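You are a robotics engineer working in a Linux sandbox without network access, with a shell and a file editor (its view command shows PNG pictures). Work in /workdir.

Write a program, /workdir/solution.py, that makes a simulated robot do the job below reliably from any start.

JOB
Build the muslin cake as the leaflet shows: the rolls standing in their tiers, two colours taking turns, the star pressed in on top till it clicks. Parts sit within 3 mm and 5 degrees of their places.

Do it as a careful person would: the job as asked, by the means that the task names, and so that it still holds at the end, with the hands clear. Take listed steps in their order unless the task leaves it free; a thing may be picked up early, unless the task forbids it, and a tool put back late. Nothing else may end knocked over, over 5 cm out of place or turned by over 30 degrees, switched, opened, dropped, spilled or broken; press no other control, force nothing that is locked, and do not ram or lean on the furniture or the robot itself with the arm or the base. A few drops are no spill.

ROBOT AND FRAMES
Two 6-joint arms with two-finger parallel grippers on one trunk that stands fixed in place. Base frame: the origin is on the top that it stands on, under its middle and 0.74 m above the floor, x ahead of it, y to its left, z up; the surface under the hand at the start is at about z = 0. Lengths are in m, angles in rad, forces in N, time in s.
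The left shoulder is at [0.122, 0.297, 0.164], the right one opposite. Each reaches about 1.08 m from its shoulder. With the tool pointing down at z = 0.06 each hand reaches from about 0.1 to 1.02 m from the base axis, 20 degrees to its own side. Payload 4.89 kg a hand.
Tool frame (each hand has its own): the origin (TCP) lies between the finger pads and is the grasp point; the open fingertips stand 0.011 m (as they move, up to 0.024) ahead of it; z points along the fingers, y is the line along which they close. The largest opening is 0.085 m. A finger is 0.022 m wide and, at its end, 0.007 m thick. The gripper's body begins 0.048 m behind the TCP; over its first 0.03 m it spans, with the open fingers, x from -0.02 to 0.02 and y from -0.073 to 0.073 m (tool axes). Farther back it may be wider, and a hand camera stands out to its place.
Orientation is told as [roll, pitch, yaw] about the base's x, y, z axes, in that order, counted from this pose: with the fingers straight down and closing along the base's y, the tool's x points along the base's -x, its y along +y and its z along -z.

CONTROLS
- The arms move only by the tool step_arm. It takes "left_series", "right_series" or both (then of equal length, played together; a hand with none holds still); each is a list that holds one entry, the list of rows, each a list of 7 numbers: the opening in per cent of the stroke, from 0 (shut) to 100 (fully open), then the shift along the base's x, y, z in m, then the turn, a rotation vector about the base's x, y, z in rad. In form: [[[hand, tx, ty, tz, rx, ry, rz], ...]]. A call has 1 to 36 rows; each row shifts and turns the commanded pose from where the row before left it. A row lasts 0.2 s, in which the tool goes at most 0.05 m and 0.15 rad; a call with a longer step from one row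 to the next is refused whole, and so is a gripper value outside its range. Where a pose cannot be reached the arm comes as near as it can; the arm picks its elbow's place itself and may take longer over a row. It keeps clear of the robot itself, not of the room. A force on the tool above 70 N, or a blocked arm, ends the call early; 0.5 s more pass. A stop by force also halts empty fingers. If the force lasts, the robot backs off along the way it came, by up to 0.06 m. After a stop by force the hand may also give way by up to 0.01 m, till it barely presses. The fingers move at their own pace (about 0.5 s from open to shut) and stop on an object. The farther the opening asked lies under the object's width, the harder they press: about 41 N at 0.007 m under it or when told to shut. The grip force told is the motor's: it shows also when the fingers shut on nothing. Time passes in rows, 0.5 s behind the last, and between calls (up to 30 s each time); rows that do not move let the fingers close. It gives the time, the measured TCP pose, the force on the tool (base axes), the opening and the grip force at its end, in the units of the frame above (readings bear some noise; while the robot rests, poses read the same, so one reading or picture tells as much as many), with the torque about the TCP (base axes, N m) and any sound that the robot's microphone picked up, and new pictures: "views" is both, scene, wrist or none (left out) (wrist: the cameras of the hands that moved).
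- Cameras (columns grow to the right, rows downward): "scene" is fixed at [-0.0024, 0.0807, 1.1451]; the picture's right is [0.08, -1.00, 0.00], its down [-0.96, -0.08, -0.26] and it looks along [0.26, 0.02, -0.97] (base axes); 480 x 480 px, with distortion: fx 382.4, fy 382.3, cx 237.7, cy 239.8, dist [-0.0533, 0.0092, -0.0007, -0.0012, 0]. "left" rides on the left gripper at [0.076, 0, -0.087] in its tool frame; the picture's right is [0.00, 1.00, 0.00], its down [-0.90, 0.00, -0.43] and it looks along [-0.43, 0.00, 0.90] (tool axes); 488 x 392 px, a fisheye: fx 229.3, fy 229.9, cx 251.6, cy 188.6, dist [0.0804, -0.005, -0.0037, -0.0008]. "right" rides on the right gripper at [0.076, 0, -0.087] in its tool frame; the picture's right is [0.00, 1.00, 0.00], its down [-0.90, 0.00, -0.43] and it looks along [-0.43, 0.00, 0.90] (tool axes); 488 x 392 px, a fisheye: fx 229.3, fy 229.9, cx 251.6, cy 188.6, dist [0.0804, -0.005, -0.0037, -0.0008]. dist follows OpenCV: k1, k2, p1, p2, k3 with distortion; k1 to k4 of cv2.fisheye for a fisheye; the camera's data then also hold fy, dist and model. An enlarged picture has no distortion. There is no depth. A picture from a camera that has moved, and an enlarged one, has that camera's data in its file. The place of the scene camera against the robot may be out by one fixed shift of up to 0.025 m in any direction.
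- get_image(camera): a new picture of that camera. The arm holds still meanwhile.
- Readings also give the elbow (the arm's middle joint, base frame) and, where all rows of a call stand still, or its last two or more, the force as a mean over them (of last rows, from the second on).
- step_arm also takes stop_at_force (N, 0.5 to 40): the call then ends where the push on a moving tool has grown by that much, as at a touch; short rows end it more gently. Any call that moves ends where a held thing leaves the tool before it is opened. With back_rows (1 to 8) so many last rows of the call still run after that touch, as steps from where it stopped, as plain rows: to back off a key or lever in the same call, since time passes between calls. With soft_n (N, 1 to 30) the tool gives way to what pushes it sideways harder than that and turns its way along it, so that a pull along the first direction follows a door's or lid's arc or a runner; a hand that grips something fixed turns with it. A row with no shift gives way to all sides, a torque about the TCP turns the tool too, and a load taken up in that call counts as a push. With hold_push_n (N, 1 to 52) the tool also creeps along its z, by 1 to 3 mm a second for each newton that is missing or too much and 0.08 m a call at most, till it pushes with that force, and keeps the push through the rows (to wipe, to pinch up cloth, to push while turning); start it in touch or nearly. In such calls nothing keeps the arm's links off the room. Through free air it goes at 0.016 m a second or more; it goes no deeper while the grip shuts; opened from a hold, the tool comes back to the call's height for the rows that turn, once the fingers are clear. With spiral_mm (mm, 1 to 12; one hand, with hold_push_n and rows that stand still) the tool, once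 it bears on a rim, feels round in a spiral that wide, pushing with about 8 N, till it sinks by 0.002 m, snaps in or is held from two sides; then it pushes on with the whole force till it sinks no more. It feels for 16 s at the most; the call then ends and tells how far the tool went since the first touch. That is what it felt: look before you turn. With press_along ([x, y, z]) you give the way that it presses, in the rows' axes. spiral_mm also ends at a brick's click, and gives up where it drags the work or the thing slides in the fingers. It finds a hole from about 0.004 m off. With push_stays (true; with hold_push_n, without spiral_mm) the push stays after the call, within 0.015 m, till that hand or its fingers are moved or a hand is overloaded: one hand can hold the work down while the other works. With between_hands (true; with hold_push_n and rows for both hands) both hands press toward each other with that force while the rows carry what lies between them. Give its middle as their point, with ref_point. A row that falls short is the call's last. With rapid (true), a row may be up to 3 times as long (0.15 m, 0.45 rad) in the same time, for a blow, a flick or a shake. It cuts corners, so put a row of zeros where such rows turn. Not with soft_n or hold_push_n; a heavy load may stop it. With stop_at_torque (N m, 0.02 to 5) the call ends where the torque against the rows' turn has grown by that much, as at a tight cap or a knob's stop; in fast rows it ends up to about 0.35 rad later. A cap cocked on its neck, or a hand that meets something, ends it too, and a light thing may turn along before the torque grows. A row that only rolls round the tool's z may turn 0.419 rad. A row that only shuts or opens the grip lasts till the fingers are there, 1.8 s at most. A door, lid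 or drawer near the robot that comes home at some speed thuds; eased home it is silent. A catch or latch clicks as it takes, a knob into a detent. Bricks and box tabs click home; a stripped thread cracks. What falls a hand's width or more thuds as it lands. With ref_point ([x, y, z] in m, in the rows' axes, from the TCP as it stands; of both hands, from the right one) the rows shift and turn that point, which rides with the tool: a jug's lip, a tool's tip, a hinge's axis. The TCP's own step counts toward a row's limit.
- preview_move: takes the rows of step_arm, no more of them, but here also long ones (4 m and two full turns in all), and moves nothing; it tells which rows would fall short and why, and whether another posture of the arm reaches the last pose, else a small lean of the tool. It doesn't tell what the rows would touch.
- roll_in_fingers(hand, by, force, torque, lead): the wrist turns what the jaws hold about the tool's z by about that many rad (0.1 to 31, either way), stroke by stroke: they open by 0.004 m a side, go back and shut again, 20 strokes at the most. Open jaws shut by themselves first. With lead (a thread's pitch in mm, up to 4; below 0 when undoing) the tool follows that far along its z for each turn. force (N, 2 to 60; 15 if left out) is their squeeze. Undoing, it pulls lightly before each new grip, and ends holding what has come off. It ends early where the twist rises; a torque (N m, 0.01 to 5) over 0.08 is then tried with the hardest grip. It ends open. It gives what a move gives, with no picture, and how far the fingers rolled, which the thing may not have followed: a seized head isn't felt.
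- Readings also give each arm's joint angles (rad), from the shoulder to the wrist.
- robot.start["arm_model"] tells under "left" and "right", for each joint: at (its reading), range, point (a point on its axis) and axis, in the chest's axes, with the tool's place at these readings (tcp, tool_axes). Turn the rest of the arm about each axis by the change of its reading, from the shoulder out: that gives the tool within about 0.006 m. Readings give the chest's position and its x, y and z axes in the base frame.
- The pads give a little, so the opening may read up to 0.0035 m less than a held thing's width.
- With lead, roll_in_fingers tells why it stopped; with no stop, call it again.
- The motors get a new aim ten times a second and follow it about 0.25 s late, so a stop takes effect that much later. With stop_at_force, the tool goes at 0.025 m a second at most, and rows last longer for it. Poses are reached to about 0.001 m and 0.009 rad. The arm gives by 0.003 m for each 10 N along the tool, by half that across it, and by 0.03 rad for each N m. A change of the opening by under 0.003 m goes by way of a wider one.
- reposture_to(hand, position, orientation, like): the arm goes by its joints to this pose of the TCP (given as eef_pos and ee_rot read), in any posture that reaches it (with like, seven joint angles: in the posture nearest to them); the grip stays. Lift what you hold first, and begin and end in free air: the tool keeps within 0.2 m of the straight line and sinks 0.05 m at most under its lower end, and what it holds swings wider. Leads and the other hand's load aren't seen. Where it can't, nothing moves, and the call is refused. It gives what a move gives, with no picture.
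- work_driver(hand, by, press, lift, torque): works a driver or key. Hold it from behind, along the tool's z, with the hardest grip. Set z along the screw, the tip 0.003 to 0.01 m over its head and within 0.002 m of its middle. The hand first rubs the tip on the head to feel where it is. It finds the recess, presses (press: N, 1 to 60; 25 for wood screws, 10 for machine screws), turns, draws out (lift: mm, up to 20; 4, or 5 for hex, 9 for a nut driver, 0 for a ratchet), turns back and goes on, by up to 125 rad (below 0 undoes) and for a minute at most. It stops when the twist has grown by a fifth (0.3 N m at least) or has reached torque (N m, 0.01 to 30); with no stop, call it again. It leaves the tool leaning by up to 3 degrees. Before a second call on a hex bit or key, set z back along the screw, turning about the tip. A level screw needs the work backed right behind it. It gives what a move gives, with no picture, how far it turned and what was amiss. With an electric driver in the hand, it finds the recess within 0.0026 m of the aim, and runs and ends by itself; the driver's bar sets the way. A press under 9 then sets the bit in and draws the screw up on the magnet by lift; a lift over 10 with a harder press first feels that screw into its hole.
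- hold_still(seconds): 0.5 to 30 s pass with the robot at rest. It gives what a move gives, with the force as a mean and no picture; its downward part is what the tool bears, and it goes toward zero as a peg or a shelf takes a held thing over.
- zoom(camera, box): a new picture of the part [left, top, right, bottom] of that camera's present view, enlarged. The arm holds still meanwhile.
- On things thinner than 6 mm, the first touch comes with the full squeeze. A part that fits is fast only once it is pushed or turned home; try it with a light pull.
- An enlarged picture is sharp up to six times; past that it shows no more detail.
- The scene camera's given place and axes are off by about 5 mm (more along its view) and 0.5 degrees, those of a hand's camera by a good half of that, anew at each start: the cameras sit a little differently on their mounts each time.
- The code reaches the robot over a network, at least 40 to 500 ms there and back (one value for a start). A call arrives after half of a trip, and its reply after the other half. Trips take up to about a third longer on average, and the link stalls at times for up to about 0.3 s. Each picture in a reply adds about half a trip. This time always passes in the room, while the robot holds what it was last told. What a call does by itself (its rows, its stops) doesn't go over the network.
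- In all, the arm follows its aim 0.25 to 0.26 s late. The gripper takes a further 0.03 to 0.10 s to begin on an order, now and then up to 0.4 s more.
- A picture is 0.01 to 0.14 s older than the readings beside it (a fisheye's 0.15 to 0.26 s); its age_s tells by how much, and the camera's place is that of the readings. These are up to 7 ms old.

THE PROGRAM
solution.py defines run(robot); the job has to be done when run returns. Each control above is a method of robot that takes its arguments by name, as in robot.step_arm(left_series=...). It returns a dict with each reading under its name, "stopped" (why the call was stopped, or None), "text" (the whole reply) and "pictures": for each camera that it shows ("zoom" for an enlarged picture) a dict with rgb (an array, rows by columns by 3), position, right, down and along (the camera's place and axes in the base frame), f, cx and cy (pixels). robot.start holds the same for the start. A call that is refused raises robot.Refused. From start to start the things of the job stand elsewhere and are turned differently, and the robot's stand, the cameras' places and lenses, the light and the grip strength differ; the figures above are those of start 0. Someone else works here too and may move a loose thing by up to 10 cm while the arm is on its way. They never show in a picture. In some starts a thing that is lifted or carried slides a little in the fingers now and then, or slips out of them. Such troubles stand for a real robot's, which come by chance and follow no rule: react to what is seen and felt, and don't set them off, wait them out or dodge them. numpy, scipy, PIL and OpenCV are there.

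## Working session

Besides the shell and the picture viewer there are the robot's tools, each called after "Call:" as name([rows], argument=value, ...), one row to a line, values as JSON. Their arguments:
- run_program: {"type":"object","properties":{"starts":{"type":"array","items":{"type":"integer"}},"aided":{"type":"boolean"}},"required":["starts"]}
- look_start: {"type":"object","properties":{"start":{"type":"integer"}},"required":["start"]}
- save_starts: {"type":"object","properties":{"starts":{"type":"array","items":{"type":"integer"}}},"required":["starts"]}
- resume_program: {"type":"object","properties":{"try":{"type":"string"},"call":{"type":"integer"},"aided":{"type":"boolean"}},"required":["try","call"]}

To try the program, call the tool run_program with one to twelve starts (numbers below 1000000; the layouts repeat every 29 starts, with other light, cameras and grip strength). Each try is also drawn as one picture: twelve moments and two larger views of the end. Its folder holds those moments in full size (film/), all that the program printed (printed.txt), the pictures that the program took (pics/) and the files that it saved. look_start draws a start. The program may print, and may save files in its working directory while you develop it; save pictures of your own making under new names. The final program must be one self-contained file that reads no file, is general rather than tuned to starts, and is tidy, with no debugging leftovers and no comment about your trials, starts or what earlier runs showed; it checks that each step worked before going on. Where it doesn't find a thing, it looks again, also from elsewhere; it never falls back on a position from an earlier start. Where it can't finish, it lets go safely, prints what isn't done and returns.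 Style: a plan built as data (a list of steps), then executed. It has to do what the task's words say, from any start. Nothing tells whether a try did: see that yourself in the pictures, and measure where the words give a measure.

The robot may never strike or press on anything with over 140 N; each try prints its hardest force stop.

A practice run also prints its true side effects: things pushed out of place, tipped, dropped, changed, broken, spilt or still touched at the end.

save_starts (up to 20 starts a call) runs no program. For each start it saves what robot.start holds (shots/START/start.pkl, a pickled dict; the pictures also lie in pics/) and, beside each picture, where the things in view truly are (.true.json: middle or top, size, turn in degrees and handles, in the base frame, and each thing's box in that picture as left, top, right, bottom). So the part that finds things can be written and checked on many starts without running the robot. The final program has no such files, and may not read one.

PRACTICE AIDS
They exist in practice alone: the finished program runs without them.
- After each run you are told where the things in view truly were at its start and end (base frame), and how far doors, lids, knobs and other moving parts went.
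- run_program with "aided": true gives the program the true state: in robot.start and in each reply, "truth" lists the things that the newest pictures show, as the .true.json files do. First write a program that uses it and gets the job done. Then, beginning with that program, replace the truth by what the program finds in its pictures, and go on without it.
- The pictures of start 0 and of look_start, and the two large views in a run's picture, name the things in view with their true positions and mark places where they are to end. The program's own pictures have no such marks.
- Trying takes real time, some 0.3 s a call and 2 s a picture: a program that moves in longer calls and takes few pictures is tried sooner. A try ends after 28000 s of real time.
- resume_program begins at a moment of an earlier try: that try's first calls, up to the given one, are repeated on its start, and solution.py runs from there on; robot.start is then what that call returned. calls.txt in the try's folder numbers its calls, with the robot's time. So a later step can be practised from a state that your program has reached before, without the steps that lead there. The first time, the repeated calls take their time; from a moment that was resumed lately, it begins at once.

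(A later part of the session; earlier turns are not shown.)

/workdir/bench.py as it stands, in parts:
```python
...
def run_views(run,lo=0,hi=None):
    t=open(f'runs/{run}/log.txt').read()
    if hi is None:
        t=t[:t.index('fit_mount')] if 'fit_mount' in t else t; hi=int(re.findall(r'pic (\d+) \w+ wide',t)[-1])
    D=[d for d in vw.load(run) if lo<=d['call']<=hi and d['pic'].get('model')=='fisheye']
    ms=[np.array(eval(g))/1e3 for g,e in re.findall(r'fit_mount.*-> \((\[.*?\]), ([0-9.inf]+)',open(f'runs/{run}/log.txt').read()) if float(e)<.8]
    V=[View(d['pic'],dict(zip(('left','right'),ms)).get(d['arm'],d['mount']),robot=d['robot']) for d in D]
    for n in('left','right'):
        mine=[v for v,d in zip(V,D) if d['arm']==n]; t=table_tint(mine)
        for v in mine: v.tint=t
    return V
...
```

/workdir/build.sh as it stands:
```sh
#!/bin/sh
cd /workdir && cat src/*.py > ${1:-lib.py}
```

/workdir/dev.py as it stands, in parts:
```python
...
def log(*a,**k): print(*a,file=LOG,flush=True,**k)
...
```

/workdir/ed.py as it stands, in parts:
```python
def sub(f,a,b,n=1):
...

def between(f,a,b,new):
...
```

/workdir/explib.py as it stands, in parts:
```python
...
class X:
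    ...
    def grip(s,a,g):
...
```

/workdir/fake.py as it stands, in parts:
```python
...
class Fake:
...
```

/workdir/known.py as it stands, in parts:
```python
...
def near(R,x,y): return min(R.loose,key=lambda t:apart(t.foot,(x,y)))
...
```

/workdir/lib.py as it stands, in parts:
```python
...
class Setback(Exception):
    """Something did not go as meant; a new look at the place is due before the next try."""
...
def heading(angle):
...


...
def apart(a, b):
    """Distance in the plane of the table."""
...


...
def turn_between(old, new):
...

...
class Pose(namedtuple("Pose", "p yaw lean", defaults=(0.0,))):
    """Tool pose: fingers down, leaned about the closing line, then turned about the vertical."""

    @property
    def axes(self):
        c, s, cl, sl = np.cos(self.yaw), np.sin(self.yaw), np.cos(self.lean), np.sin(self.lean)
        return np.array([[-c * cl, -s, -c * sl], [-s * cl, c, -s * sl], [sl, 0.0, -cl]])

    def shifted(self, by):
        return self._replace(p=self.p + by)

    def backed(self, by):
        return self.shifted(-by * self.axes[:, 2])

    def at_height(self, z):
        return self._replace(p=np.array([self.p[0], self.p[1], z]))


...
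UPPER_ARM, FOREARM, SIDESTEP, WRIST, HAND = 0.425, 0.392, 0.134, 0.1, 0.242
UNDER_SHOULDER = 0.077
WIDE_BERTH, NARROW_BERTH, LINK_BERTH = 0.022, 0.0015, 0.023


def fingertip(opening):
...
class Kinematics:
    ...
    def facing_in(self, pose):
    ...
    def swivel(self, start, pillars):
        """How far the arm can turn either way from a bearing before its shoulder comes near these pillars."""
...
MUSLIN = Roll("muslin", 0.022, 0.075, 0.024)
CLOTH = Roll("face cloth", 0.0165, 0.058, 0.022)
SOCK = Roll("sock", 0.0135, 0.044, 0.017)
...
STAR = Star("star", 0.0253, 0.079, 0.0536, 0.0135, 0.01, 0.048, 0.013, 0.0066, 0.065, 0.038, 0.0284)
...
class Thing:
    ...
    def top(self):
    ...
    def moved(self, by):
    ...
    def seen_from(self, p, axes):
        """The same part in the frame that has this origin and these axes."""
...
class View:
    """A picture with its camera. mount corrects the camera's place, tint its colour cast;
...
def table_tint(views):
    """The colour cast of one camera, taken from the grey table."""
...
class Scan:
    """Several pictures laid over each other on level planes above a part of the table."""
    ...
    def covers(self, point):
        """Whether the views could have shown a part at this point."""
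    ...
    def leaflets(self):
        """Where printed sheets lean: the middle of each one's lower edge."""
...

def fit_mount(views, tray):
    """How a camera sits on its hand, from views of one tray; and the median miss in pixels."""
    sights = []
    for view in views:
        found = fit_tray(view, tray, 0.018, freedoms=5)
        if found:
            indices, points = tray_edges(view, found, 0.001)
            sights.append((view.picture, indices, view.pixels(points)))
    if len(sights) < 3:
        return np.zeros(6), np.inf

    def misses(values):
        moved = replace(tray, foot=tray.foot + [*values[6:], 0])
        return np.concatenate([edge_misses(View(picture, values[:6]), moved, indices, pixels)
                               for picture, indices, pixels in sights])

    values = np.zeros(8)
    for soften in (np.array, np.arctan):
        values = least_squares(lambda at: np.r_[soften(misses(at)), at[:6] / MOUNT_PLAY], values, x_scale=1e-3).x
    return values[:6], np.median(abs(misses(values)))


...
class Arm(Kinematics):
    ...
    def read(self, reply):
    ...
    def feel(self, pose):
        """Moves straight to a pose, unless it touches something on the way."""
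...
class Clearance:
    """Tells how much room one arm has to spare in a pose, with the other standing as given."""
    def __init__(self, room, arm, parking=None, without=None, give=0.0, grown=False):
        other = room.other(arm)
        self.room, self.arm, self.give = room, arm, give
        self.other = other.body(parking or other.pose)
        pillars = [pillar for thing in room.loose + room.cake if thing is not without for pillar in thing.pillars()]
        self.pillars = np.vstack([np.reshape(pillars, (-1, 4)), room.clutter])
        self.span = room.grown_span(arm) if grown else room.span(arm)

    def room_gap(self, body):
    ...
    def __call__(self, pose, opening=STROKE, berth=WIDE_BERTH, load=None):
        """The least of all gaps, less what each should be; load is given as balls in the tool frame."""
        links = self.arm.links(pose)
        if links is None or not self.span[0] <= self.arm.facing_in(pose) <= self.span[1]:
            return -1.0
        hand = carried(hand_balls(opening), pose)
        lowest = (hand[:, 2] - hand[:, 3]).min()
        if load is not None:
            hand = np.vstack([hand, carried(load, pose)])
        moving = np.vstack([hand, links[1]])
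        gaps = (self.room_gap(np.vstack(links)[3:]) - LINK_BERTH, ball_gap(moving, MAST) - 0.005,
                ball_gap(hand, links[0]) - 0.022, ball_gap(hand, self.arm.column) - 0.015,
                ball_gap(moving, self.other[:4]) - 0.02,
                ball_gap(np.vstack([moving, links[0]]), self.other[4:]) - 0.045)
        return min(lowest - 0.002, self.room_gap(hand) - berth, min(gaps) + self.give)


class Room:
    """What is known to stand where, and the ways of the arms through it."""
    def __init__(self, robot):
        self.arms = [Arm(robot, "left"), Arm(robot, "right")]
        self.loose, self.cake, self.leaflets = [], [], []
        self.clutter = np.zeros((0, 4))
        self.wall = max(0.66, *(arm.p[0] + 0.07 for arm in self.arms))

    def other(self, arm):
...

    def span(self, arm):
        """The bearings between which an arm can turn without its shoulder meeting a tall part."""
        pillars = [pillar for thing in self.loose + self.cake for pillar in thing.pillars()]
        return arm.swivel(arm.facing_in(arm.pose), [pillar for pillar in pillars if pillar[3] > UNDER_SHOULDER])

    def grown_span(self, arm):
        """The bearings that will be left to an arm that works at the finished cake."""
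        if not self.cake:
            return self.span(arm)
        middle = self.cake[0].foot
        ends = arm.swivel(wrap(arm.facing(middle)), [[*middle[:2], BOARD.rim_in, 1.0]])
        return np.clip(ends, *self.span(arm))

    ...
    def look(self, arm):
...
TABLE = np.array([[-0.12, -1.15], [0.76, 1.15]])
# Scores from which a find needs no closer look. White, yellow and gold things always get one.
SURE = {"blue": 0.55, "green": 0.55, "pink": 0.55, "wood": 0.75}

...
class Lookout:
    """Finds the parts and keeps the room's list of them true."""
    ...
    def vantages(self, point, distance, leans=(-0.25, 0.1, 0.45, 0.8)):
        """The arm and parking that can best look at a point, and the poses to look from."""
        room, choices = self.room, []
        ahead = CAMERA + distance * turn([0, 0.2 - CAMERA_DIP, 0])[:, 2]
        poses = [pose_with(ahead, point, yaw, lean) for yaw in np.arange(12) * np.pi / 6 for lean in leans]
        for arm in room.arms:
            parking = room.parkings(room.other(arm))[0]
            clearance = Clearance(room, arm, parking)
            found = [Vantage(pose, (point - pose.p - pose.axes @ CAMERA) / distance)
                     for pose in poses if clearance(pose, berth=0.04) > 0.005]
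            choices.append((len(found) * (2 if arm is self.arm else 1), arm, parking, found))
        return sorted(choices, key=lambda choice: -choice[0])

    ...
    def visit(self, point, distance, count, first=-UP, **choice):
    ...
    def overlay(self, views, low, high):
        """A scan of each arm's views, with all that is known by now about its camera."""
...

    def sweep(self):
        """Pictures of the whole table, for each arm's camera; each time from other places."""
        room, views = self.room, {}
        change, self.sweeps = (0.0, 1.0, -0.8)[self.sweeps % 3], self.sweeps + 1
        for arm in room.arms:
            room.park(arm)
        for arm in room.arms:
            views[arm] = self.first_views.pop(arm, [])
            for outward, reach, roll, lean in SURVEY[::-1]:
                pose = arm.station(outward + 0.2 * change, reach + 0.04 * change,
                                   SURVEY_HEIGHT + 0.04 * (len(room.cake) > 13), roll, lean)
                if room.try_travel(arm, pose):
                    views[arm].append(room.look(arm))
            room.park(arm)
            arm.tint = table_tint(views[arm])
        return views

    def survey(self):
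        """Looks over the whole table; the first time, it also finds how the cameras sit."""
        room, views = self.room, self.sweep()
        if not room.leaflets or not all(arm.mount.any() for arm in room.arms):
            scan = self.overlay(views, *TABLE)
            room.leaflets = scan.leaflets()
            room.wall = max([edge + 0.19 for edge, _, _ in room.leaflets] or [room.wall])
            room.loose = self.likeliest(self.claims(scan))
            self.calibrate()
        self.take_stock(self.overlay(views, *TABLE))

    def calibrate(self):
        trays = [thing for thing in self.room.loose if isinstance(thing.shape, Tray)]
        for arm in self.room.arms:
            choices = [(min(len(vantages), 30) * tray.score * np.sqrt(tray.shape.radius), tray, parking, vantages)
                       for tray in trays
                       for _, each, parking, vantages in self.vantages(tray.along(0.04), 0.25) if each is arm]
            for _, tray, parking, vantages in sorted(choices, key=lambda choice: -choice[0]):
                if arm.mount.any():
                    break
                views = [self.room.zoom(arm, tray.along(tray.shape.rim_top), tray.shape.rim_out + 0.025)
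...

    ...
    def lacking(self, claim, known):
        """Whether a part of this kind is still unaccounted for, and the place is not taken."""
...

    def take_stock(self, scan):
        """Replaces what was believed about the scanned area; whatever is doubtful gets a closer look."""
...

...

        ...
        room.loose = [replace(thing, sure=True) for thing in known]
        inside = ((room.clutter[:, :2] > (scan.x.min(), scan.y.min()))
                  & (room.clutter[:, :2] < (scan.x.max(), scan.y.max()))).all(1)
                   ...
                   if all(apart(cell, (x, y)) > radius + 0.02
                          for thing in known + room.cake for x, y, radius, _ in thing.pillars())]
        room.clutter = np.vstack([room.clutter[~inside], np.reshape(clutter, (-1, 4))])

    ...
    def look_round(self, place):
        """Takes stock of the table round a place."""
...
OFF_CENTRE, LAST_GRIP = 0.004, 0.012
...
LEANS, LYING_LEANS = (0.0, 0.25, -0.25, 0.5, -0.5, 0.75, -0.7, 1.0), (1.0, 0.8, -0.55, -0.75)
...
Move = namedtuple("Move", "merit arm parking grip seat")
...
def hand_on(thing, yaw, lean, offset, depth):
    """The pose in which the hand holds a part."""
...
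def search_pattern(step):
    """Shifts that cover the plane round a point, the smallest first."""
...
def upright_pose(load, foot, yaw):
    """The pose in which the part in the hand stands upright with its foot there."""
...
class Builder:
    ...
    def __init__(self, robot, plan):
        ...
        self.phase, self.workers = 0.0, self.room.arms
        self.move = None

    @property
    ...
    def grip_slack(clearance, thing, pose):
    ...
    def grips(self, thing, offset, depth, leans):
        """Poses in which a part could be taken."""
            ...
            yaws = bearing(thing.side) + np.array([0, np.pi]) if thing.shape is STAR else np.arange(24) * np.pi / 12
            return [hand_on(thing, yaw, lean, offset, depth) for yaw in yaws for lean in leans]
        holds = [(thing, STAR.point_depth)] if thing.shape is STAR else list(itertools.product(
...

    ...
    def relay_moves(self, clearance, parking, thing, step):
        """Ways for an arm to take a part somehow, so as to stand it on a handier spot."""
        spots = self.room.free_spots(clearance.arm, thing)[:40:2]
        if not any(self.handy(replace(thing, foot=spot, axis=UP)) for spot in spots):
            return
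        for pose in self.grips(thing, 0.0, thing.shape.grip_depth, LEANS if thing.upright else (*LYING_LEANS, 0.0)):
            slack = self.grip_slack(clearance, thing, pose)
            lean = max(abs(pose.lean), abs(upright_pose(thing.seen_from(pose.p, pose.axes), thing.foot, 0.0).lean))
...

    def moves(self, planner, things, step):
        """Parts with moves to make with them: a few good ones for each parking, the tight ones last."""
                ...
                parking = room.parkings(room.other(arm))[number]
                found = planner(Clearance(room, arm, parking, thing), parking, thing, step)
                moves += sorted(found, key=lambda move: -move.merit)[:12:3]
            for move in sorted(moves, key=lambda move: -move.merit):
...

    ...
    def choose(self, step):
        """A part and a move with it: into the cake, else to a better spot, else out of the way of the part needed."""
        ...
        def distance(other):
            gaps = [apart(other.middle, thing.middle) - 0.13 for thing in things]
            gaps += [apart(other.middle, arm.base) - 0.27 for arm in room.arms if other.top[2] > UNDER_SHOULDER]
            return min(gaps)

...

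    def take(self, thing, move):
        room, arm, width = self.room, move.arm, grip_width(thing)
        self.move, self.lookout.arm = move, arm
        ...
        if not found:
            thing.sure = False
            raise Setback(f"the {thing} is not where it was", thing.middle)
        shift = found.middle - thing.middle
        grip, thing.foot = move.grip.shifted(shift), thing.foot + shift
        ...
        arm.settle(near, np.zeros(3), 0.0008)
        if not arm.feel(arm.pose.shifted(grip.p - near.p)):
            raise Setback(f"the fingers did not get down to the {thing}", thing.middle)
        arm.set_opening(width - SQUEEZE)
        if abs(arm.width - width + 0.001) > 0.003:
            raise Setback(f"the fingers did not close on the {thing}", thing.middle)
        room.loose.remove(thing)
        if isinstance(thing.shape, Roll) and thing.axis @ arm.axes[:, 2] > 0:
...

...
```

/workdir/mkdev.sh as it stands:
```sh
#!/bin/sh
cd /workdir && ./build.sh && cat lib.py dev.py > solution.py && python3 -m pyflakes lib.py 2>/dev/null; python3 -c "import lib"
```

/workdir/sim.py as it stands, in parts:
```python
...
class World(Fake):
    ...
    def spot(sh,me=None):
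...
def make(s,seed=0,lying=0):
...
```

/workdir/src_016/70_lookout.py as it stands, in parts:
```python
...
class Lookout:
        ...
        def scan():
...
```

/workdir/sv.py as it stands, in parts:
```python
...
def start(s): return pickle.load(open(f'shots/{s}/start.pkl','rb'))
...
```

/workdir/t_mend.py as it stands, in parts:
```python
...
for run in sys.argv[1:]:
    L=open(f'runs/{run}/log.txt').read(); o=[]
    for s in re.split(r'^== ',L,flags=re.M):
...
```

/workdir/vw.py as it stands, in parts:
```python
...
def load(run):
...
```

```bash
cd /workdir; cat > t_near.py <<'E'
import re,glob,numpy as np
seen={}
for f in sorted(glob.glob('runs/0[12]*_start*/log.txt')):
    s=int(re.search(r'start(\d+)',f).group(1))%29; t=open(f).read()
    if '== find the board' not in t: continue
    t=t[t.index('== find the board'):]
    if '\nloose\n' not in t: continue
    t=t[t.index('\nloose\n'):]; t=t[:t.index('leaflets')]
    L=[(n,np.array(eval(p))/1e3) for n,p in re.findall(r'<([a-z ]+) (\[.*?\])',t)]
    if len(L)==21: seen[s]=L
print(sorted(seen))
R=[]
for s,L in seen.items():
    for n,p in L:
        R.append((min(np.hypot(p[0]-.06,abs(p[1])-.42) for _ in [0]),np.hypot(*p[:2]),s,n,np.round(p[:2],3).tolist()))
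for r in sorted(R)[:16]: print('%.3f'%r[0],r[2:])
print()
for r in sorted(R,key=lambda r:r[1])[:8]: print('%.3f'%r[1],r[2:])
E
python3 t_near.py; cat sim.py
```

```text
[0, 1, 2, 3, 4, 5, 6, 7, 8, 9, 10, 11, 12, 13, 14, 15, 16, 18, 19]
0.114 (0, 'blue muslin', [0.168, 0.382])
0.114 (10, 'white muslin', [0.168, 0.382])
0.119 (5, 'pink sock', [0.15, -0.498])
0.127 (8, 'yellow face cloth', [0.187, -0.42])
0.128 (15, 'yellow face cloth', [0.178, -0.37])
0.129 (7, 'yellow face cloth', [0.182, -0.38])
0.129 (2, 'star', [0.185, 0.388])
0.133 (13, 'blue muslin', [0.192, 0.43])
0.135 (12, 'pink sock', [0.182, -0.478])
0.142 (19, 'white muslin', [0.202, 0.406])
0.147 (14, 'blue muslin', [0.172, 0.325])
0.148 (3, 'star', [0.147, 0.3])
0.149 (16, 'yellow face cloth', [0.208, -0.398])
0.151 (9, 'blue muslin', [0.175, 0.322])
0.153 (5, 'yellow face cloth', [0.11, -0.276])
0.153 (3, 'white muslin', [0.204, 0.367])

0.092 (16, 'blue muslin', [0.092, 0.0])
0.105 (13, 'pink sock', [0.092, -0.05])
0.115 (11, 'white muslin', [0.106, 0.043])
0.124 (9, 'yellow face cloth', [0.115, -0.048])
0.128 (6, 'green face cloth', [0.105, -0.072])
0.131 (4, 'blue muslin', [0.09, 0.095])
0.145 (19, 'pink sock', [0.13, 0.065])
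0.155 (5, 'yellow face cloth', [0.149, 0.042])
# plan-only simulator: perfect motion and sight
import sys,time,pickle
from fake import *
import lib
class World(Fake):
    def step_arm(s,**k):
        for name in('left','right'):
            for row in k.get(name+'_series',[[]])[0]:
                if np.linalg.norm(row[1:4])>.05 or np.linalg.norm(row[4:])>.15: print('   ROW TOO LONG',np.round(row,3))
        r=super().step_arm(**k)
        for a in s.B.room.arms:
            shapes=[a.load.stood()] if a.load else [t for t in s.B.room.loose if np.linalg.norm(t.along(grip_top(t.shape)-.012)-r[a.name+'_eef_pos'])<.035 or (not t.upright and np.linalg.norm(t.middle-r[a.name+'_eef_pos'])<.035)]
            if shapes: r[a.name+'_width']=max(r[a.name+'_width'],grip_width(shapes[0])-.0005)
        r['heard']='snap' if s.B.room.arms and any(a.load and a.load.shape is STAR and a.held.foot[2]<.215 for a in s.B.room.arms) else ''
        return r
Builder.measure=lambda self,arm,thing,reach: thing
Builder.sight_cake=lambda self,arm: None
Builder.check_grip=lambda self,arm: None
Builder.find_cake=lambda self: None
Builder.let_go=lambda self: None
Lookout.look_round=lambda self,place: None
Lookout.survey=lambda self: None
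SH={'cake board':BOARD,'rolled muslin':MUSLIN,'rolled face cloth':CLOTH,'rolled sock':SOCK,'wide cake tier':WIDE,'narrow cake tier':NARROW}
def layout(s,seed=0,lying=0):
    rng=np.random.default_rng(seed*100+s); T=[]
    shift=np.r_[rng.uniform(-.03,.03),rng.uniform(-.1,.1),0]*(seed>0); flip=np.array([1,-1 if seed%4==3 else 1,1])
    for x in truth(s):
        t=Thing(SH[x['name']],'wood',(np.array(x['centre'])*[1,1,0]+shift)*flip,UP,1.,sure=True)
        if x['tilt']>45: t.axis=heading(np.radians(x['yaw']-90)); t.foot=t.foot+t.shape.radius*UP-t.shape.height/2*t.axis
        T.append(t)
    b=T[0].foot; ys=[t.foot[1] for t in T]
    edge=max([t.foot[0]+t.shape.radius for t in T if abs(t.foot[1]-b[1])<.21]+[.47])+.02
    def ok(p,sh,me=None): return (all(apart(p,t.middle)>t.shape.radius+sh.radius+.025 for t in T if t is not me) and apart(p,(0,0))>.09
        and min(apart(p,(.06,.42)),apart(p,(.06,-.42)))>(.13 if sh is STAR else .11 if isinstance(sh,Roll) else .24))
    def spot(sh,me=None):
        while True:
            lo,hi=(min(ys),b[1]) if (sh is SOCK)==(flip[1]>0) else (b[1],max(ys))
            p=np.array([rng.uniform(.08,edge-.03),rng.uniform(lo-.02,hi+.02),0])
            if ok(p,sh,me): return p
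    for t in T[1:]:
        if seed and min(apart(t.middle,(.06,.42)),apart(t.middle,(.06,-.42)))<(.11 if isinstance(t.shape,Roll) else .24) or apart(t.middle,(0,0))<.08: t.foot=t.foot+(spot(t.shape,t)-t.middle)*[1,1,0]
    for shape,n in((MUSLIN,6),(CLOTH,6),(SOCK,5),(WIDE,1),(NARROW,1),(STAR,1)):
        while sum(t.shape is shape for t in T)<n: T.append(Thing(shape,'wood',spot(shape),UP,1.,heading(rng.uniform(0,np.pi)),True))
        cols=rng.permutation([c for sh,c,k in KIT if sh is shape for _ in range(k)])
        for t,c in zip([t for t in T if t.shape is shape],cols): t.colour=str(c)
    for t in rng.choice([t for t in T if isinstance(t.shape,Roll) and t.upright],lying,replace=False):
        m=t.foot; t.axis=heading(rng.uniform(0,6.28)); t.foot=m+t.shape.radius*UP-t.shape.height/2*t.axis
    return T,[np.array([edge,b[1],.3])]
def make(s,seed=0,lying=0):
    W=World(s); B=W.B=Builder(W,make_plan()); B.robot=W; R=B.room; T,R.leaflets=layout(s,seed,lying); R.cake,R.loose=T[:1],T[1:]; R.wall=max(R.leaflets[0][0]+.19,.7)
    for a in R.arms: setpose(a,a.station(0.2,.35,.4))
    for a in R.arms: setpose(a,R.parkings(a)[0])
    return B
def play(s,seed=0,lying=0):
    t0=time.process_time(); B=make(s,seed,lying); B.robot.relays=0; sd=B.set_down
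    def counted(*a): B.robot.relays+=1; return sd(*a)
    B.set_down=counted; res='ok'
    lib.TRIES=3
    for i,step in enumerate(make_plan()[2:]):
        if not B.attempt(step):
            res='FAIL '+step.words; del B.set_down; B.robot.start=None; B.plan=B.troubles=None
            for a in B.room.arms: a.lens=None; a.reply={}
            B.robot.st.pop('pictures',None)
            pickle.dump((B,i+2),open(f'/tmp/fail_{s}_{seed}_{lying}.pkl','wb')); break
    print(s,seed,lying,'board',np.round(B.room.cake[0].foot[:2],2),res,"ph %.0f"%np.degrees(B.phase),"relays",B.robot.relays,'sim %.0f cpu %.0f'%(B.robot.t,time.process_time()-t0),flush=True)
def revive(name):
    B,i=pickle.load(open(f'/tmp/fail_{name}.pkl','rb')); K={s.name:s for s,_,_ in KIT}
    for t in B.room.loose+B.room.cake+[a.load for a in B.room.arms if a.load]: t.shape=K[t.shape.name]
    return B,make_plan()[i]
if __name__=='__main__':
    for a in sys.argv[1:]: play(*map(int,a.split(',')))
```

```bash
cd /workdir; for r in 025_start63 025_start65; do grep -B9 -A0 "did not close" runs/$r/log.txt | cut -c1-170; grep -A22 "did not close" runs/$r/log.txt | grep "choose\|fit_" | cut -c1-170; done; cat sv.py; cat ed.py; cat fake.py | head -40
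```

```text
    mv 468 l 7 P([112.5, -279.3, 112.2],5.24,0.00) err [-0.2, -2.2, -1.0] [2, 4, 0] F [-0.2, 0.0, 0.4] w 47.2    
    pic 469 left zoom
  fit_roll <yellow face cloth [110.5, -275.8, 0.0] ax[0.0, 0.0] s0.93> -> <yellow face cloth [110.3, -275.8, 0.0] ax[0.0, 0.0] s0.89> 0.0s 
    mv 470 l 3 P([112.3, -279.3, 86.2],-1.05,0.00) err [0.5, -2.3, -1.6] [2, 4, 0] F [-1.0, -0.2, -0.5] w 47.2    
    mv 471 l 1 P([111.8, -277.1, 86.2],-1.05,0.00) err [-0.7, -2.3, -1.5] [1, 3, 0] F [0.4, 1.2, 1.2] w 47.2    
    mv 472 l 1 P([112.6, -277.0, 86.2],-1.05,0.00) err [-1.6, -2.4, -2.5] [2, 4, 0] F [0.2, 0.1, -0.2] w 47.2    
    mv 473 l 1 P([111.6, -279.3, 83.7],-1.05,0.00) err [0.2, 0.7, 0.1] [-3, 1, 0] F [0.2, -0.3, -0.5] w 47.2    
    mv 474 l 8 P([111.6, -279.3, 56.5],-1.05,0.00) err [1.5, 1.8, 0.9] [-3, 1, 0] F [-0.1, -0.4, 0.5] w 47.2  stop_at_force   
    mv 475 l 1 P([111.6, -279.3, 56.5],-1.05,0.00) err [1.5, 1.9, 0.9] [-3, 1, 0] F [-0.2, 0.3, 0.0] w 25.3    
!! SETBACK ('the fingers did not close on the yellow face cloth', array([ 0.11025459, -0.2757868 ,  0.029     ]))
  fit_roll <yellow face cloth [110.3, -275.8, 0.0] ax[0.0, 0.0] s0.93> -> None 0.0s 
  fit_roll <yellow face cloth [50.3, -228.3, 0.0] ax[0.0, 0.0] s0.83> -> <yellow face cloth [49.2, -228.6, 0.0] ax[0.0, 0.0] s0.92> 0.0s 
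  choose -> (<yellow face cloth [49.2, -228.6, 0.0] ax[0.0, 0.0] s0.92>, M(7.3,left,park[181.6, -843.8, 420.0],P([51.2, -225.1, 59.0],1.05,0.00),(7.8, 0.004))) 0.8s 
  fit_roll <blue muslin [288.4, -40.2, 24.0] ax[0.0, 0.0] s0.00> -> <blue muslin [288.1, -40.0, 24.0] ax[0.0, 0.0] s0.88> 0.0s 
== stand muslin 4 (white) in the board clock 334.8 448.8 cpu 79 wall 403
  choose -> (<white muslin [101.8, 171.5, 0.0] ax[0.0, 0.0] s0.86>, M(11.4,right,park[181.6, 843.9, 420.0],P([105.2, 173.5, 72.6],0.52,0.00),(6.75, 0.004))) 0.7s 
    mv 246 r 14 P([105.2, 173.5, 129.2],0.52,0.00) err [0.6, 0.1, 0.0] [-2, -4, -2] F [-0.1, -0.2, -1.2] w 58.2    
    pic 247 right zoom
  fit_roll <white muslin [101.8, 171.5, 0.0] ax[0.0, 0.0] s0.86> -> <white muslin [98.8, 172.8, 0.0] ax[0.0, 0.0] s0.86> 0.0s 
    mv 248 r 3 P([102.3, 174.8, 103.2],0.52,0.00) err [0.7, -0.2, -0.3] [-2, -4, -2] F [0.1, 0.4, 0.2] w 58.2    
    mv 249 r 8 P([102.3, 174.8, 72.6],0.52,0.00) err [0.8, -0.1, -0.2] [-2, -4, -2] F [-0.3, 0.8, -0.1] w 58.2  stop_at_force   
    mv 250 r 1 P([102.3, 174.8, 72.6],0.52,0.00) err [0.8, -0.1, -0.3] [-2, -4, -2] F [0.1, 0.8, 0.0] w 36.2    
!! SETBACK ('the fingers did not close on the white muslin', array([0.09881991, 0.17283712, 0.0375    ]))
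  fit_roll <white muslin [98.8, 172.8, 0.0] ax[0.0, 0.0] s0.86> -> None 0.0s 
  fit_roll <white muslin [38.8, 195.3, 0.0] ax[0.0, 0.0] s0.72> -> <white muslin [35.6, 194.0, 0.0] ax[0.0, 0.0] s0.86> 0.0s 
  choose -> (<white muslin [35.6, 194.0, 0.0] ax[0.0, 0.0] s0.86>, M(11.2,right,park[181.6, 843.9, 420.0],P([39.1, 196.0, 72.6],0.52,0.00),(6.75, 0.004))) 0.6s 
  fit_roll <white muslin [35.6, 194.0, 0.0] ax[0.0, 0.0] s0.86> -> <white muslin [35.8, 194.3, 0.0] ax[0.0, 0.0] s0.85> 0.0s 
import glob,pickle,sys; sys.path.insert(0,'/workdir')
from lib import *
from lay import truth
def surveys():
    o={}
    for f in sorted(glob.glob('runs/00[78]_start*/survey.pkl')): o[int(f.split('start')[1].split('/')[0])]=f
    return dict(sorted(o.items()))
def start(s): return pickle.load(open(f'shots/{s}/start.pkl','rb'))
def views(s,f=None):
    D=pickle.load(open(f or surveys()[s],'rb')); S=start(s) if s<20 else start(0); K={n:Kinematics(S,n) for n in('left','right')}; V=[]
    for d in D:
        B=[MAST]+[k.column for k in K.values()]
        for n,k in K.items():
            p=Pose(*d['poses'][n]); B+=[*(k.links(p) or []),carried(hand_balls(STROKE),p)]
        V.append(View(d['pic'],robot=np.vstack(B)))
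    for n in K:
        mine=[v for v,d in zip(V,D) if d['arm']==n]; t=table_tint(mine)
        for v in mine: v.tint=t
    return V
def mosaic(sc,z=0.03):
    G=np.stack([sc.x,sc.y,0*sc.x+z],-1); T=0;W=1e-9
    for v in sc.views:
        uv=v.pixels(G).astype(np.float32); d=np.linalg.norm(G-v.centre,axis=-1); w=((cv2.remap(v.depth,uv,None,cv2.INTER_NEAREST)>d)*(.4/d)**10)[...,None]
        T=T+w*cv2.remap(v.rgb,uv,None,cv2.INTER_LINEAR)/v.tint; W=W+w
    return np.clip(T/W,0,255).astype(np.uint8)
def sub(f,a,b,n=1):
    f='/workdir/src/'+[x for x in __import__('os').listdir('/workdir/src') if x.startswith(str(f))][0]
    s=open(f).read(); assert s.count(a)>=1,(f,a); assert n==0 or s.count(a)==1,('many',f,a); open(f,'w').write(s.replace(a,b))

def between(f,a,b,new):
    f='/workdir/src/'+[x for x in __import__('os').listdir('/workdir/src') if x.startswith(str(f))][0]
    s=open(f).read(); assert s.count(a)==1,('start',a); i=s.index(a); j=s.index(b,i) if b else len(s); open(f,'w').write(s[:i]+new+s[j:])
from sv import *
class Fake:
    class Refused(Exception): pass
    def __init__(s,n):
        s.start=start(n); s.st=dict(s.start); s.calls=0; s.t=0
    def put(s,name,pose):
        s.st[name+'_eef_pos']=pose.p; s.st[name+'_ee_rot']=Rotation.from_matrix(pose.axes@FINGERS_DOWN).as_euler('xyz')
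    def step_arm(s,**k):
        s.calls+=1
        for name in('left','right'):
            for row in k.get(name+'_series',[[]])[0]:
                s.t+=.2
                s.st[name+'_eef_pos']=np.add(s.st[name+'_eef_pos'],row[1:4])
                s.st[name+'_ee_rot']=(Rotation.from_rotvec(row[4:])*Rotation.from_euler('xyz',s.st[name+'_ee_rot'])).as_euler('xyz')
                s.st[name+'_width']=row[0]/100*STROKE
        return dict(s.st,stopped=None,text='')
    def preview_move(s,**k): s.calls+=1; return dict(text='ok')
def setpose(arm,pose):
    arm.robot.put(arm.name,pose); arm.read(dict(arm.robot.st,stopped=None)); arm.aim_p,arm.aim_axes=arm.p,arm.axes
```

```bash
cd /workdir; cat > e1.py <<'E'
from ed import sub, between
# room: doubtful obstacles, guard round the arms' feet
sub(10,"UNDER_SHOULDER = 0.077\n","UNDER_SHOULDER = 0.077\n# The robot does not bring a TCP nearer than this to the axis of either arm's foot.\nFOOT_GUARD = 0.122\n")
sub(60,"""        pillars = [pillar for thing in room.loose + room.cake if thing is not without for pillar in thing.pillars()]
        self.pillars = np.vstack([np.reshape(pillars, (-1, 4)), room.clutter])
""","""        self.pillars = np.vstack([room.pillars(without), room.clutter])
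""")
sub(60,"""        return min(lowest - 0.002, self.room_gap(hand) - berth, min(gaps) + self.give)""",
"""        guard = min(apart(pose.p, arm.base) for arm in self.room.arms) - FOOT_GUARD
        return min(lowest - 0.002, guard, self.room_gap(hand) - berth, min(gaps) + self.give)""")
sub(60,"self.loose, self.cake, self.leaflets = [], [], []","self.loose, self.doubtful, self.cake, self.leaflets = [], [], [], []")
between(60,"    def span(self, arm):","    def grown_span",'''    def pillars(self, without=None):
        """Upright cylinders round the parts, and round all that may be one."""
        things = [thing for thing in self.loose + self.doubtful + self.cake if thing is not without]
        return np.reshape([pillar for thing in things for pillar in thing.pillars()], (-1, 4))

    def span(self, arm):
        """The bearings between which an arm can turn without its shoulder meeting a tall part."""
        pillars = self.pillars()
        return arm.swivel(arm.facing_in(arm.pose), pillars[pillars[:, 3] > UNDER_SHOULDER])

''')
sub(15,'''    @property
    def kind(self):''','''    @property
    def tall(self):
        return self.top[2] > UNDER_SHOULDER

    @property
    def kind(self):''')
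sub(70,'''# Scores from which a find needs no closer look. White, yellow and gold things always get one.
''','''# The score from which a find is kept clear of, and those from which it needs no closer look.
# White, yellow and gold things always get one.
LIKELY = 0.25
''')
between(70,'''        for arm in room.arms:
            claims = self.claims(self.overlay(self.first_views''',"    def sweep",'''        room.doubtful = [claim for arm in room.arms
                         for claim in self.claims(self.overlay(self.first_views, arm.base - 0.3, arm.base + 0.3))
                         if claim.score > LIKELY and apart(claim.middle, arm.base) < 0.25]

''')
sub(70,'''            room.loose = self.likeliest(self.claims(scan))
            self.calibrate()
''','''            claims = self.sift(scan)
            self.calibrate([thing for thing in self.likeliest(claims, room.loose) if isinstance(thing.shape, Tray)])
''')
sub(70,'''    def calibrate(self):
        trays = [thing for thing in self.room.loose if isinstance(thing.shape, Tray)]
''','''    def calibrate(self, trays):
        """Finds how each camera sits on its hand, from several views of one of these trays."""
''')
between(70,"    def take_stock(self, scan):","        inside = ((room.clutter",'''    def presume(self, known, claims):
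        """Counts on the known parts, and keeps clear of whatever is likely to be one of the others."""
        likeliest = self.likeliest(claims, known)
        self.room.loose = known
        self.room.doubtful = [claim for claim in claims
                              if (claim.score > LIKELY or claim in likeliest) and self.lacking(claim, known)]

    def sift(self, scan):
        """Counts on what a scan shows plainly. Gives all that may be a part, the most promising first."""
        room, claims = self.room, self.claims(scan)

        def matches(a, b):
            return a.kind == b.kind and a.upright == b.upright and apart(a.middle, b.middle) < 0.008

        def promise(claim):
            remote = min([apart(claim.middle, thing.middle) for thing in known + room.cake], default=0.0)
            return claim.score - 0.5 * max(remote - 0.2, 0) - 0.15 * any(matches(claim, old) for old in self.refuted)

        believed = [thing for thing in room.loose if thing.sure]
        known = [thing for thing in believed
                 if not scan.covers(thing.middle) or any(matches(claim, thing) for claim in claims)]
        known = self.likeliest([claim for claim in claims
                                if claim.upright and claim.score > SURE.get(claim.colour, np.inf)], known)
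        claims += [thing for thing in believed if thing not in known]
        claims += [thing for thing in room.doubtful if thing.tall and not scan.covers(thing.middle)]
        claims.sort(key=promise, reverse=True)
        self.presume(known, claims)
        return claims

    def take_stock(self, scan):
        """Replaces what was believed about the scanned area; whatever is doubtful gets a closer look."""
        room, claims = self.room, self.sift(scan)
        for check, patience in ((self.standing, 6), (self.lying, 3)):
            misses = Counter()
            for claim in claims:
                if misses[claim.kind] < patience and self.lacking(claim, room.loose):
                    found = check(claim)
                    if found:
                        self.presume(self.likeliest([found], room.loose), claims)
                    else:
                        misses[claim.kind] += 1
                        self.refuted.append(claim)
        room.loose = [replace(thing, sure=True) for thing in room.loose]
        room.doubtful = [claim for claim in room.doubtful if claim.tall]
''')
sub(70,"for thing in known + room.cake for x, y, radius, _ in thing.pillars())]","for thing in room.loose + room.cake for x, y, radius, _ in thing.pillars())]")
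# builder
sub(80,"for arm in room.arms if other.top[2] > UNDER_SHOULDER]","for arm in room.arms if other.tall]")
sub(80,"            return [hand_on(thing, yaw, lean, offset, depth) for yaw in yaws for lean in leans]",
"            return [hand_on(thing, yaw, lean, -offset if lean < 0 else offset, depth) for yaw in yaws for lean in leans]")
sub(80,"""        for pose in self.grips(thing, 0.0, thing.shape.grip_depth, LEANS if thing.upright else (*LYING_LEANS, 0.0)):
""","""        guarded = any(apart(thing.middle, arm.base) < FOOT_GUARD + 0.005 for arm in self.room.arms)
        leans = LEANS if thing.upright else (*LYING_LEANS, 0.0)
        for pose in self.grips(thing, 1.8 * OFF_CENTRE * guarded, thing.shape.grip_depth, leans):
""")
sub(80,"""                found = planner(Clearance(room, arm, parking, thing), parking, thing, step)
""","""                found = map(self.discounted, planner(Clearance(room, arm, parking, thing), parking, thing, step))
""")
sub(80,'''    def moves(self, planner''','''    def discounted(self, move):
        """The move, with less merit for each time that the fingers did not get into a grip like its own."""
        alike = [grip for grip in self.failed_grips
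                 if apart(grip.p, move.grip.p) < 0.02 and np.linalg.norm(turn_between(grip.axes, move.grip.axes)) < 0.3]
        return move._replace(merit=move.merit - 0.02 * len(alike))

    def moves(self, planner''')
sub(80,"        self.move = None\n","        self.move, self.failed_grips = None, []\n")
sub(80,"""            thing.sure = False
            raise Setback(f"the {thing} is not where it was", thing.middle)
""","""            self.miss(thing)
            raise Setback(f"the {thing} is not where it was", thing.middle)
""")
sub(80,"""        if not arm.feel(arm.pose.shifted(grip.p - near.p)):
            raise Setback(f"the fingers did not get down to the {thing}", thing.middle)
""","""        if not arm.feel(arm.pose.shifted(grip.p - near.p)):
            if arm.reply["stopped"] or move.seat or np.linalg.norm(arm.p - grip.p) > 0.007:
                self.failed_grips.append(grip)
                self.miss(thing)
                raise Setback(f"the fingers did not get down to the {thing}", thing.middle)
""")
sub(80,"""            raise Setback(f"the fingers did not close on the {thing}", thing.middle)
""","""            self.miss(thing)
            raise Setback(f"the fingers did not close on the {thing}", thing.middle)
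""")
sub(80,'''    def take(self, thing, move):
''','''    def miss(self, thing):
        """A part may have been moved. Till it is seen again, a tall one is taken to stand all round its place."""
        thing.sure = False
        self.room.doubtful += [thing.moved(shift) for shift in search_pattern(0.035) if thing.tall]

    def take(self, thing, move):
''')
E
python3 e1.py; ./mkdev.sh
cat > t_doubt.py <<'E'
import sys,re,vw
from fake import *
for run in sys.argv[1:]:
    L=open(f'runs/{run}/log.txt').read(); t=L[:L.index('fit_mount')]; hi=int(re.findall(r'pic (\d+) \w+ wide',t)[-1])
    D=[d for d in vw.load(run) if d['call']<=hi and d['pic'].get('model')=='fisheye']
    R=Room(Fake(0)); K=Lookout(R)
    def group(D):
        V={a:[View(d['pic'],robot=d['robot']) for d in D if d['arm']==a.name] for a in R.arms}
        for a in R.arms: a.tint=table_tint(V[a])
        return V
    T=L[L.index('== find the board'):]; T=T[T.index('\nloose\n'):]; T=[(n,np.array(eval(p))/1e3) for n,p in re.findall(r'<([a-z ]+) (\[.*?\])',T[:T.index('leaflets')])]
    def tall(): return [(str(c),'%.2f'%c.score,'d%.2f'%min(apart(c.middle,a.base) for a in R.arms),min(T,key=lambda t:apart(t[1],c.middle))[0] if min(apart(t[1],c.middle) for t in T)<.02 else None) for c in R.doubtful if c.tall and min(apart(c.middle,a.base) for a in R.arms)<.27]
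    V=group(D[:8]); R.doubtful=[c for a in R.arms for c in K.claims(K.overlay(V,a.base-.3,a.base+.3)) if c.score>LIKELY and apart(c.middle,a.base)<.25]
    print(run,'feet',len(R.doubtful),tall())
    V=group(D); sc=K.overlay(V,*TABLE); R.leaflets=sc.leaflets(); R.wall=max(e+.19 for e,_,_ in R.leaflets); K.sift(sc)
    print('     all',len(R.loose),len(R.doubtful),tall(),flush=True)
E
python3 t_doubt.py $(cd runs; ls -d 025_* 024_*)
```

```text
024_start30 feet 22 [('star', '0.58', 'd0.19', None)]
     all 13 36 [('star', '0.51', 'd0.17', 'yellow face cloth')]
024_start32 feet 14 [('star', '0.63', 'd0.15', 'star')]
     all 8 36 [('star', '0.65', 'd0.15', 'star')]
024_start33 feet 15 [('star', '0.40', 'd0.22', 'yellow face cloth')]
     all 14 21 [('star', '0.44', 'd0.22', 'yellow face cloth')]
024_start41 feet 28 [('star', '0.60', 'd0.18', 'yellow face cloth')]
     all 14 22 [('star', '0.56', 'd0.18', 'yellow face cloth')]
024_start42 feet 18 [('star', '0.46', 'd0.25', 'star'), ('star', '0.57', 'd0.23', 'yellow face cloth')]
     all 13 30 [('star', '0.48', 'd0.25', 'star'), ('star', '0.44', 'd0.23', 'yellow face cloth')]
024_start43 feet 15 [('star', '0.49', 'd0.25', 'yellow face cloth')]
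     all 13 28 [('star', '0.42', 'd0.25', 'yellow face cloth')]
025_start58 feet 11 [('star', '0.62', 'd0.19', 'yellow face cloth')]
     all 14 25 [('star', '0.52', 'd0.19', 'yellow face cloth'), ('star', '0.50', 'd0.27', 'star')]
025_start60 feet 19 [('star', '0.49', 'd0.14', 'star'), ('star', '0.55', 'd0.25', 'yellow face cloth')]
     all 14 30 [('star', '0.54', 'd0.14', 'star'), ('star', '0.41', 'd0.25', 'yellow face cloth')]
025_start63 feet 29 [('star', '0.56', 'd0.21', 'yellow face cloth'), ('star', '0.44', 'd0.16', 'yellow face cloth')]
     all 14 25 [('star', '0.50', 'd0.22', 'yellow face cloth'), ('star', '0.48', 'd0.15', 'yellow face cloth')]
025_start64 feet 9 []
     all 13 25 []
025_start65 feet 23 [('star', '0.55', 'd0.14', 'yellow face cloth')]
     all 14 24 [('star', '0.48', 'd0.14', 'yellow face cloth')]
025_start66 feet 18 [('star', '0.49', 'd0.17', None)]
     all 14 24 [('star', '0.48', 'd0.26', 'star'), ('star', '0.30', 'd0.17', None)]
```

```bash
cd /workdir; cat > e2.py <<'E'
from ed import sub, between
between(80,"    def miss(self, thing):","    def take(self","")
sub(80,"""            self.miss(thing)
            raise Setback(f"the {thing} is not where""","""            thing.sure = False
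            raise Setback(f"the {thing} is not where""")
sub(80,"""                self.failed_grips.append(grip)
                self.miss(thing)
""","""                self.failed_grips.append(grip)
""")
sub(80,"            self.miss(thing)\n","")
between(80,"def search_pattern(step):","def upright_pose","")
sub(10,"class Pose(namedtuple",'''def search_pattern(step):
    """Shifts that cover the plane round a point, the smallest first."""
    shifts = [step * (a * heading(0) + b * heading(np.pi / 3)) for a in range(-3, 4) for b in range(-3, 4)]
    return sorted(shifts, key=np.linalg.norm)[:31]


class Pose(namedtuple''')
between(70,"    def look_round(self, place):",None,'''    def look_round(self, place):
        """Takes stock of the table round a place. A tall part that stood there may have been moved either way."""
        room, point = self.room, place * [1, 1, 0]
        room.doubtful += [thing.moved(shift) for thing in room.loose if thing.tall and apart(thing.middle, place) < 0.01
                          for shift in search_pattern(0.035)]
        views = [room.look(arm) for arm in self.visit(point, 0.36, 4, leans=(-0.1, 0.2, 0.45))]
        if len(views) > 1:
            self.take_stock(Scan(views, point - 0.16, point + 0.16))
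''')
E
python3 e2.py; ./mkdev.sh; (python3 sim.py 0,0,0 10,0,0 5,0,0 2,0,0 > /tmp/s1.txt &  python3 sim.py 8,0,0 7,1,0 15,2,0 12,3,1 > /tmp/s2.txt; wait); cat /tmp/s1.txt /tmp/s2.txt
```

```text
0 0 0 board [0.19 0.09] ok ph 180 relays 2 sim 473 cpu 22
10 0 0 board [0.23 0.08] ok ph 180 relays 2 sim 529 cpu 25
5 0 0 board [ 0.17 -0.1 ] ok ph 180 relays 0 sim 446 cpu 14
2 0 0 board [ 0.32 -0.03] ok ph 180 relays 0 sim 460 cpu 10
8 0 0 board [0.25 0.  ] ok ph 180 relays 1 sim 509 cpu 16
7 1 0 board [ 0.27 -0.  ] ok ph 180 relays 1 sim 528 cpu 16
15 2 0 board [ 0.34 -0.12] ok ph 180 relays 1 sim 505 cpu 22
12 3 1 board [0.42 0.09] ok ph 180 relays 1 sim 498 cpu 12
```

```bash
cd /workdir; cat > t_guard.py <<'E'
from sim import *
for shape,d in ((MUSLIN,.108),(MUSLIN,.112),(CLOTH,.106),(SOCK,.105),(SOCK,.11),(STAR,.125)):
  o=[]
  for b in (-1.2,-.4,.5):
    B=make(4); R=B.room; step=next(s for s in B.plan if s.shape is shape); col=step.colour
    same=[t for t in R.loose if t.kind==(shape,col)]; t=same[0]; t.foot=R.arms[0].base*[1,1,0]+d*heading(b)
    R.loose=[x for x in R.loose if x is t or (x not in same and apart(x.foot,t.foot)>.06)]
    try: th,m=B.choose(step); o.append('%s %s lean %.2f merit %.1f'%(th is t,m.arm.name,m.grip.lean,m.merit*1e3))
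    except Setback: o.append('none')
  print(shape.name,d,o,flush=True)
E
python3 t_guard.py
```

```text
muslin 0.108 ['True left lean -0.70 merit -10.2', 'True left lean -0.70 merit -10.2', 'False left lean -0.25 merit 17.0']
muslin 0.112 ['True left lean -0.50 merit -4.7', 'True left lean -0.50 merit -4.7', 'True right lean -0.50 merit -7.5']
face cloth 0.106 ['False left lean -0.25 merit 17.0', 'False left lean -0.25 merit 17.0', 'False left lean -0.25 merit 17.0']
sock 0.105 ['False left lean -0.25 merit 17.0', 'False left lean -0.25 merit 17.0', 'False left lean -0.25 merit 17.0']
sock 0.11 ['True left lean -0.50 merit -5.5', 'True right lean -0.50 merit -5.4', 'True right lean -0.50 merit -7.8']
star 0.125 ['True left lean -0.50 merit 7.7', 'True left lean -0.50 merit -6.3', 'True right lean -0.50 merit 1.9']
```

```bash
cd /workdir; cat > e3.py <<'E'
from ed import sub, between
sub(80,"lean, -offset if lean < 0 else offset, depth)","lean, offset, depth)")
between(80,"        guarded = any(apart(thing.middle","    def discounted",'''        guarded = any(apart(thing.middle, arm.base) < FOOT_GUARD + 0.005 for arm in self.room.arms)
        poses = self.grips(thing, 0.0, thing.shape.grip_depth, LEANS if thing.upright else (*LYING_LEANS, 0.0))
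        for pose, short in itertools.product(poses, (0.0, 0.005, 0.01) if guarded else (0.0,)):
            pose = pose.shifted(short * np.sign(pose.lean) * heading(pose.yaw))
            slack = self.grip_slack(clearance, thing, pose)
            lean = max(abs(pose.lean), abs(upright_pose(thing.seen_from(pose.p, pose.axes), thing.foot, 0.0).lean))
            if slack > -0.002:
                merit = min(slack, 0.02) - 0.012 * min(lean, np.pi - lean) - 1.5 * short
                yield Move(merit, clearance.arm, parking, pose, None)

''')
sub(80,'''"""Ways for an arm to take a part somehow, so as to stand it on a handier spot."""''','''"""Ways for an arm to take a part somehow, so as to stand it on a handier spot.
        Right by an arm's foot the fingers may have to stop a little short."""''')
E
python3 e3.py; ./mkdev.sh; sed -i "s/o.append('%s %s lean %.2f merit %.1f'%(th is t,m.arm.name,m.grip.lean,m.merit\*1e3))/o.append('%s %s lean %.2f merit %.1f d%.1f'%(th is t,m.arm.name,m.grip.lean,m.merit*1e3,apart(m.grip.p,th.middle)*1e3))/" t_guard.py; python3 t_guard.py
```

```text
muslin 0.108 ['True left lean 0.75 merit -18.4 d12.2', 'True left lean 0.75 merit -18.3 d12.2', 'True right lean -0.70 merit -24.7 d16.8']
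muslin 0.112 ['True left lean -0.50 merit -13.5 d10.1', 'True left lean -0.50 merit -13.5 d10.1', 'True right lean -0.70 merit -17.1 d11.8']
face cloth 0.106 ['True left lean -0.50 merit -21.4 d15.8', 'True left lean -0.50 merit -21.4 d15.8', 'False left lean -0.25 merit 17.0 d3.3']
sock 0.105 ['True left lean -0.50 merit -21.0 d17.2', 'True left lean -0.50 merit -20.9 d17.2', 'True right lean -0.70 merit -25.4 d19.7']
sock 0.11 ['True left lean -0.50 merit -13.4 d12.2', 'True left lean -0.50 merit -13.4 d12.2', 'True right lean -0.70 merit -16.8 d14.7']
star 0.125 ['True left lean -0.70 merit 2.2 d8.5', 'True left lean -0.50 merit -3.9 d6.3', 'True right lean -0.50 merit -1.0 d6.3']
```

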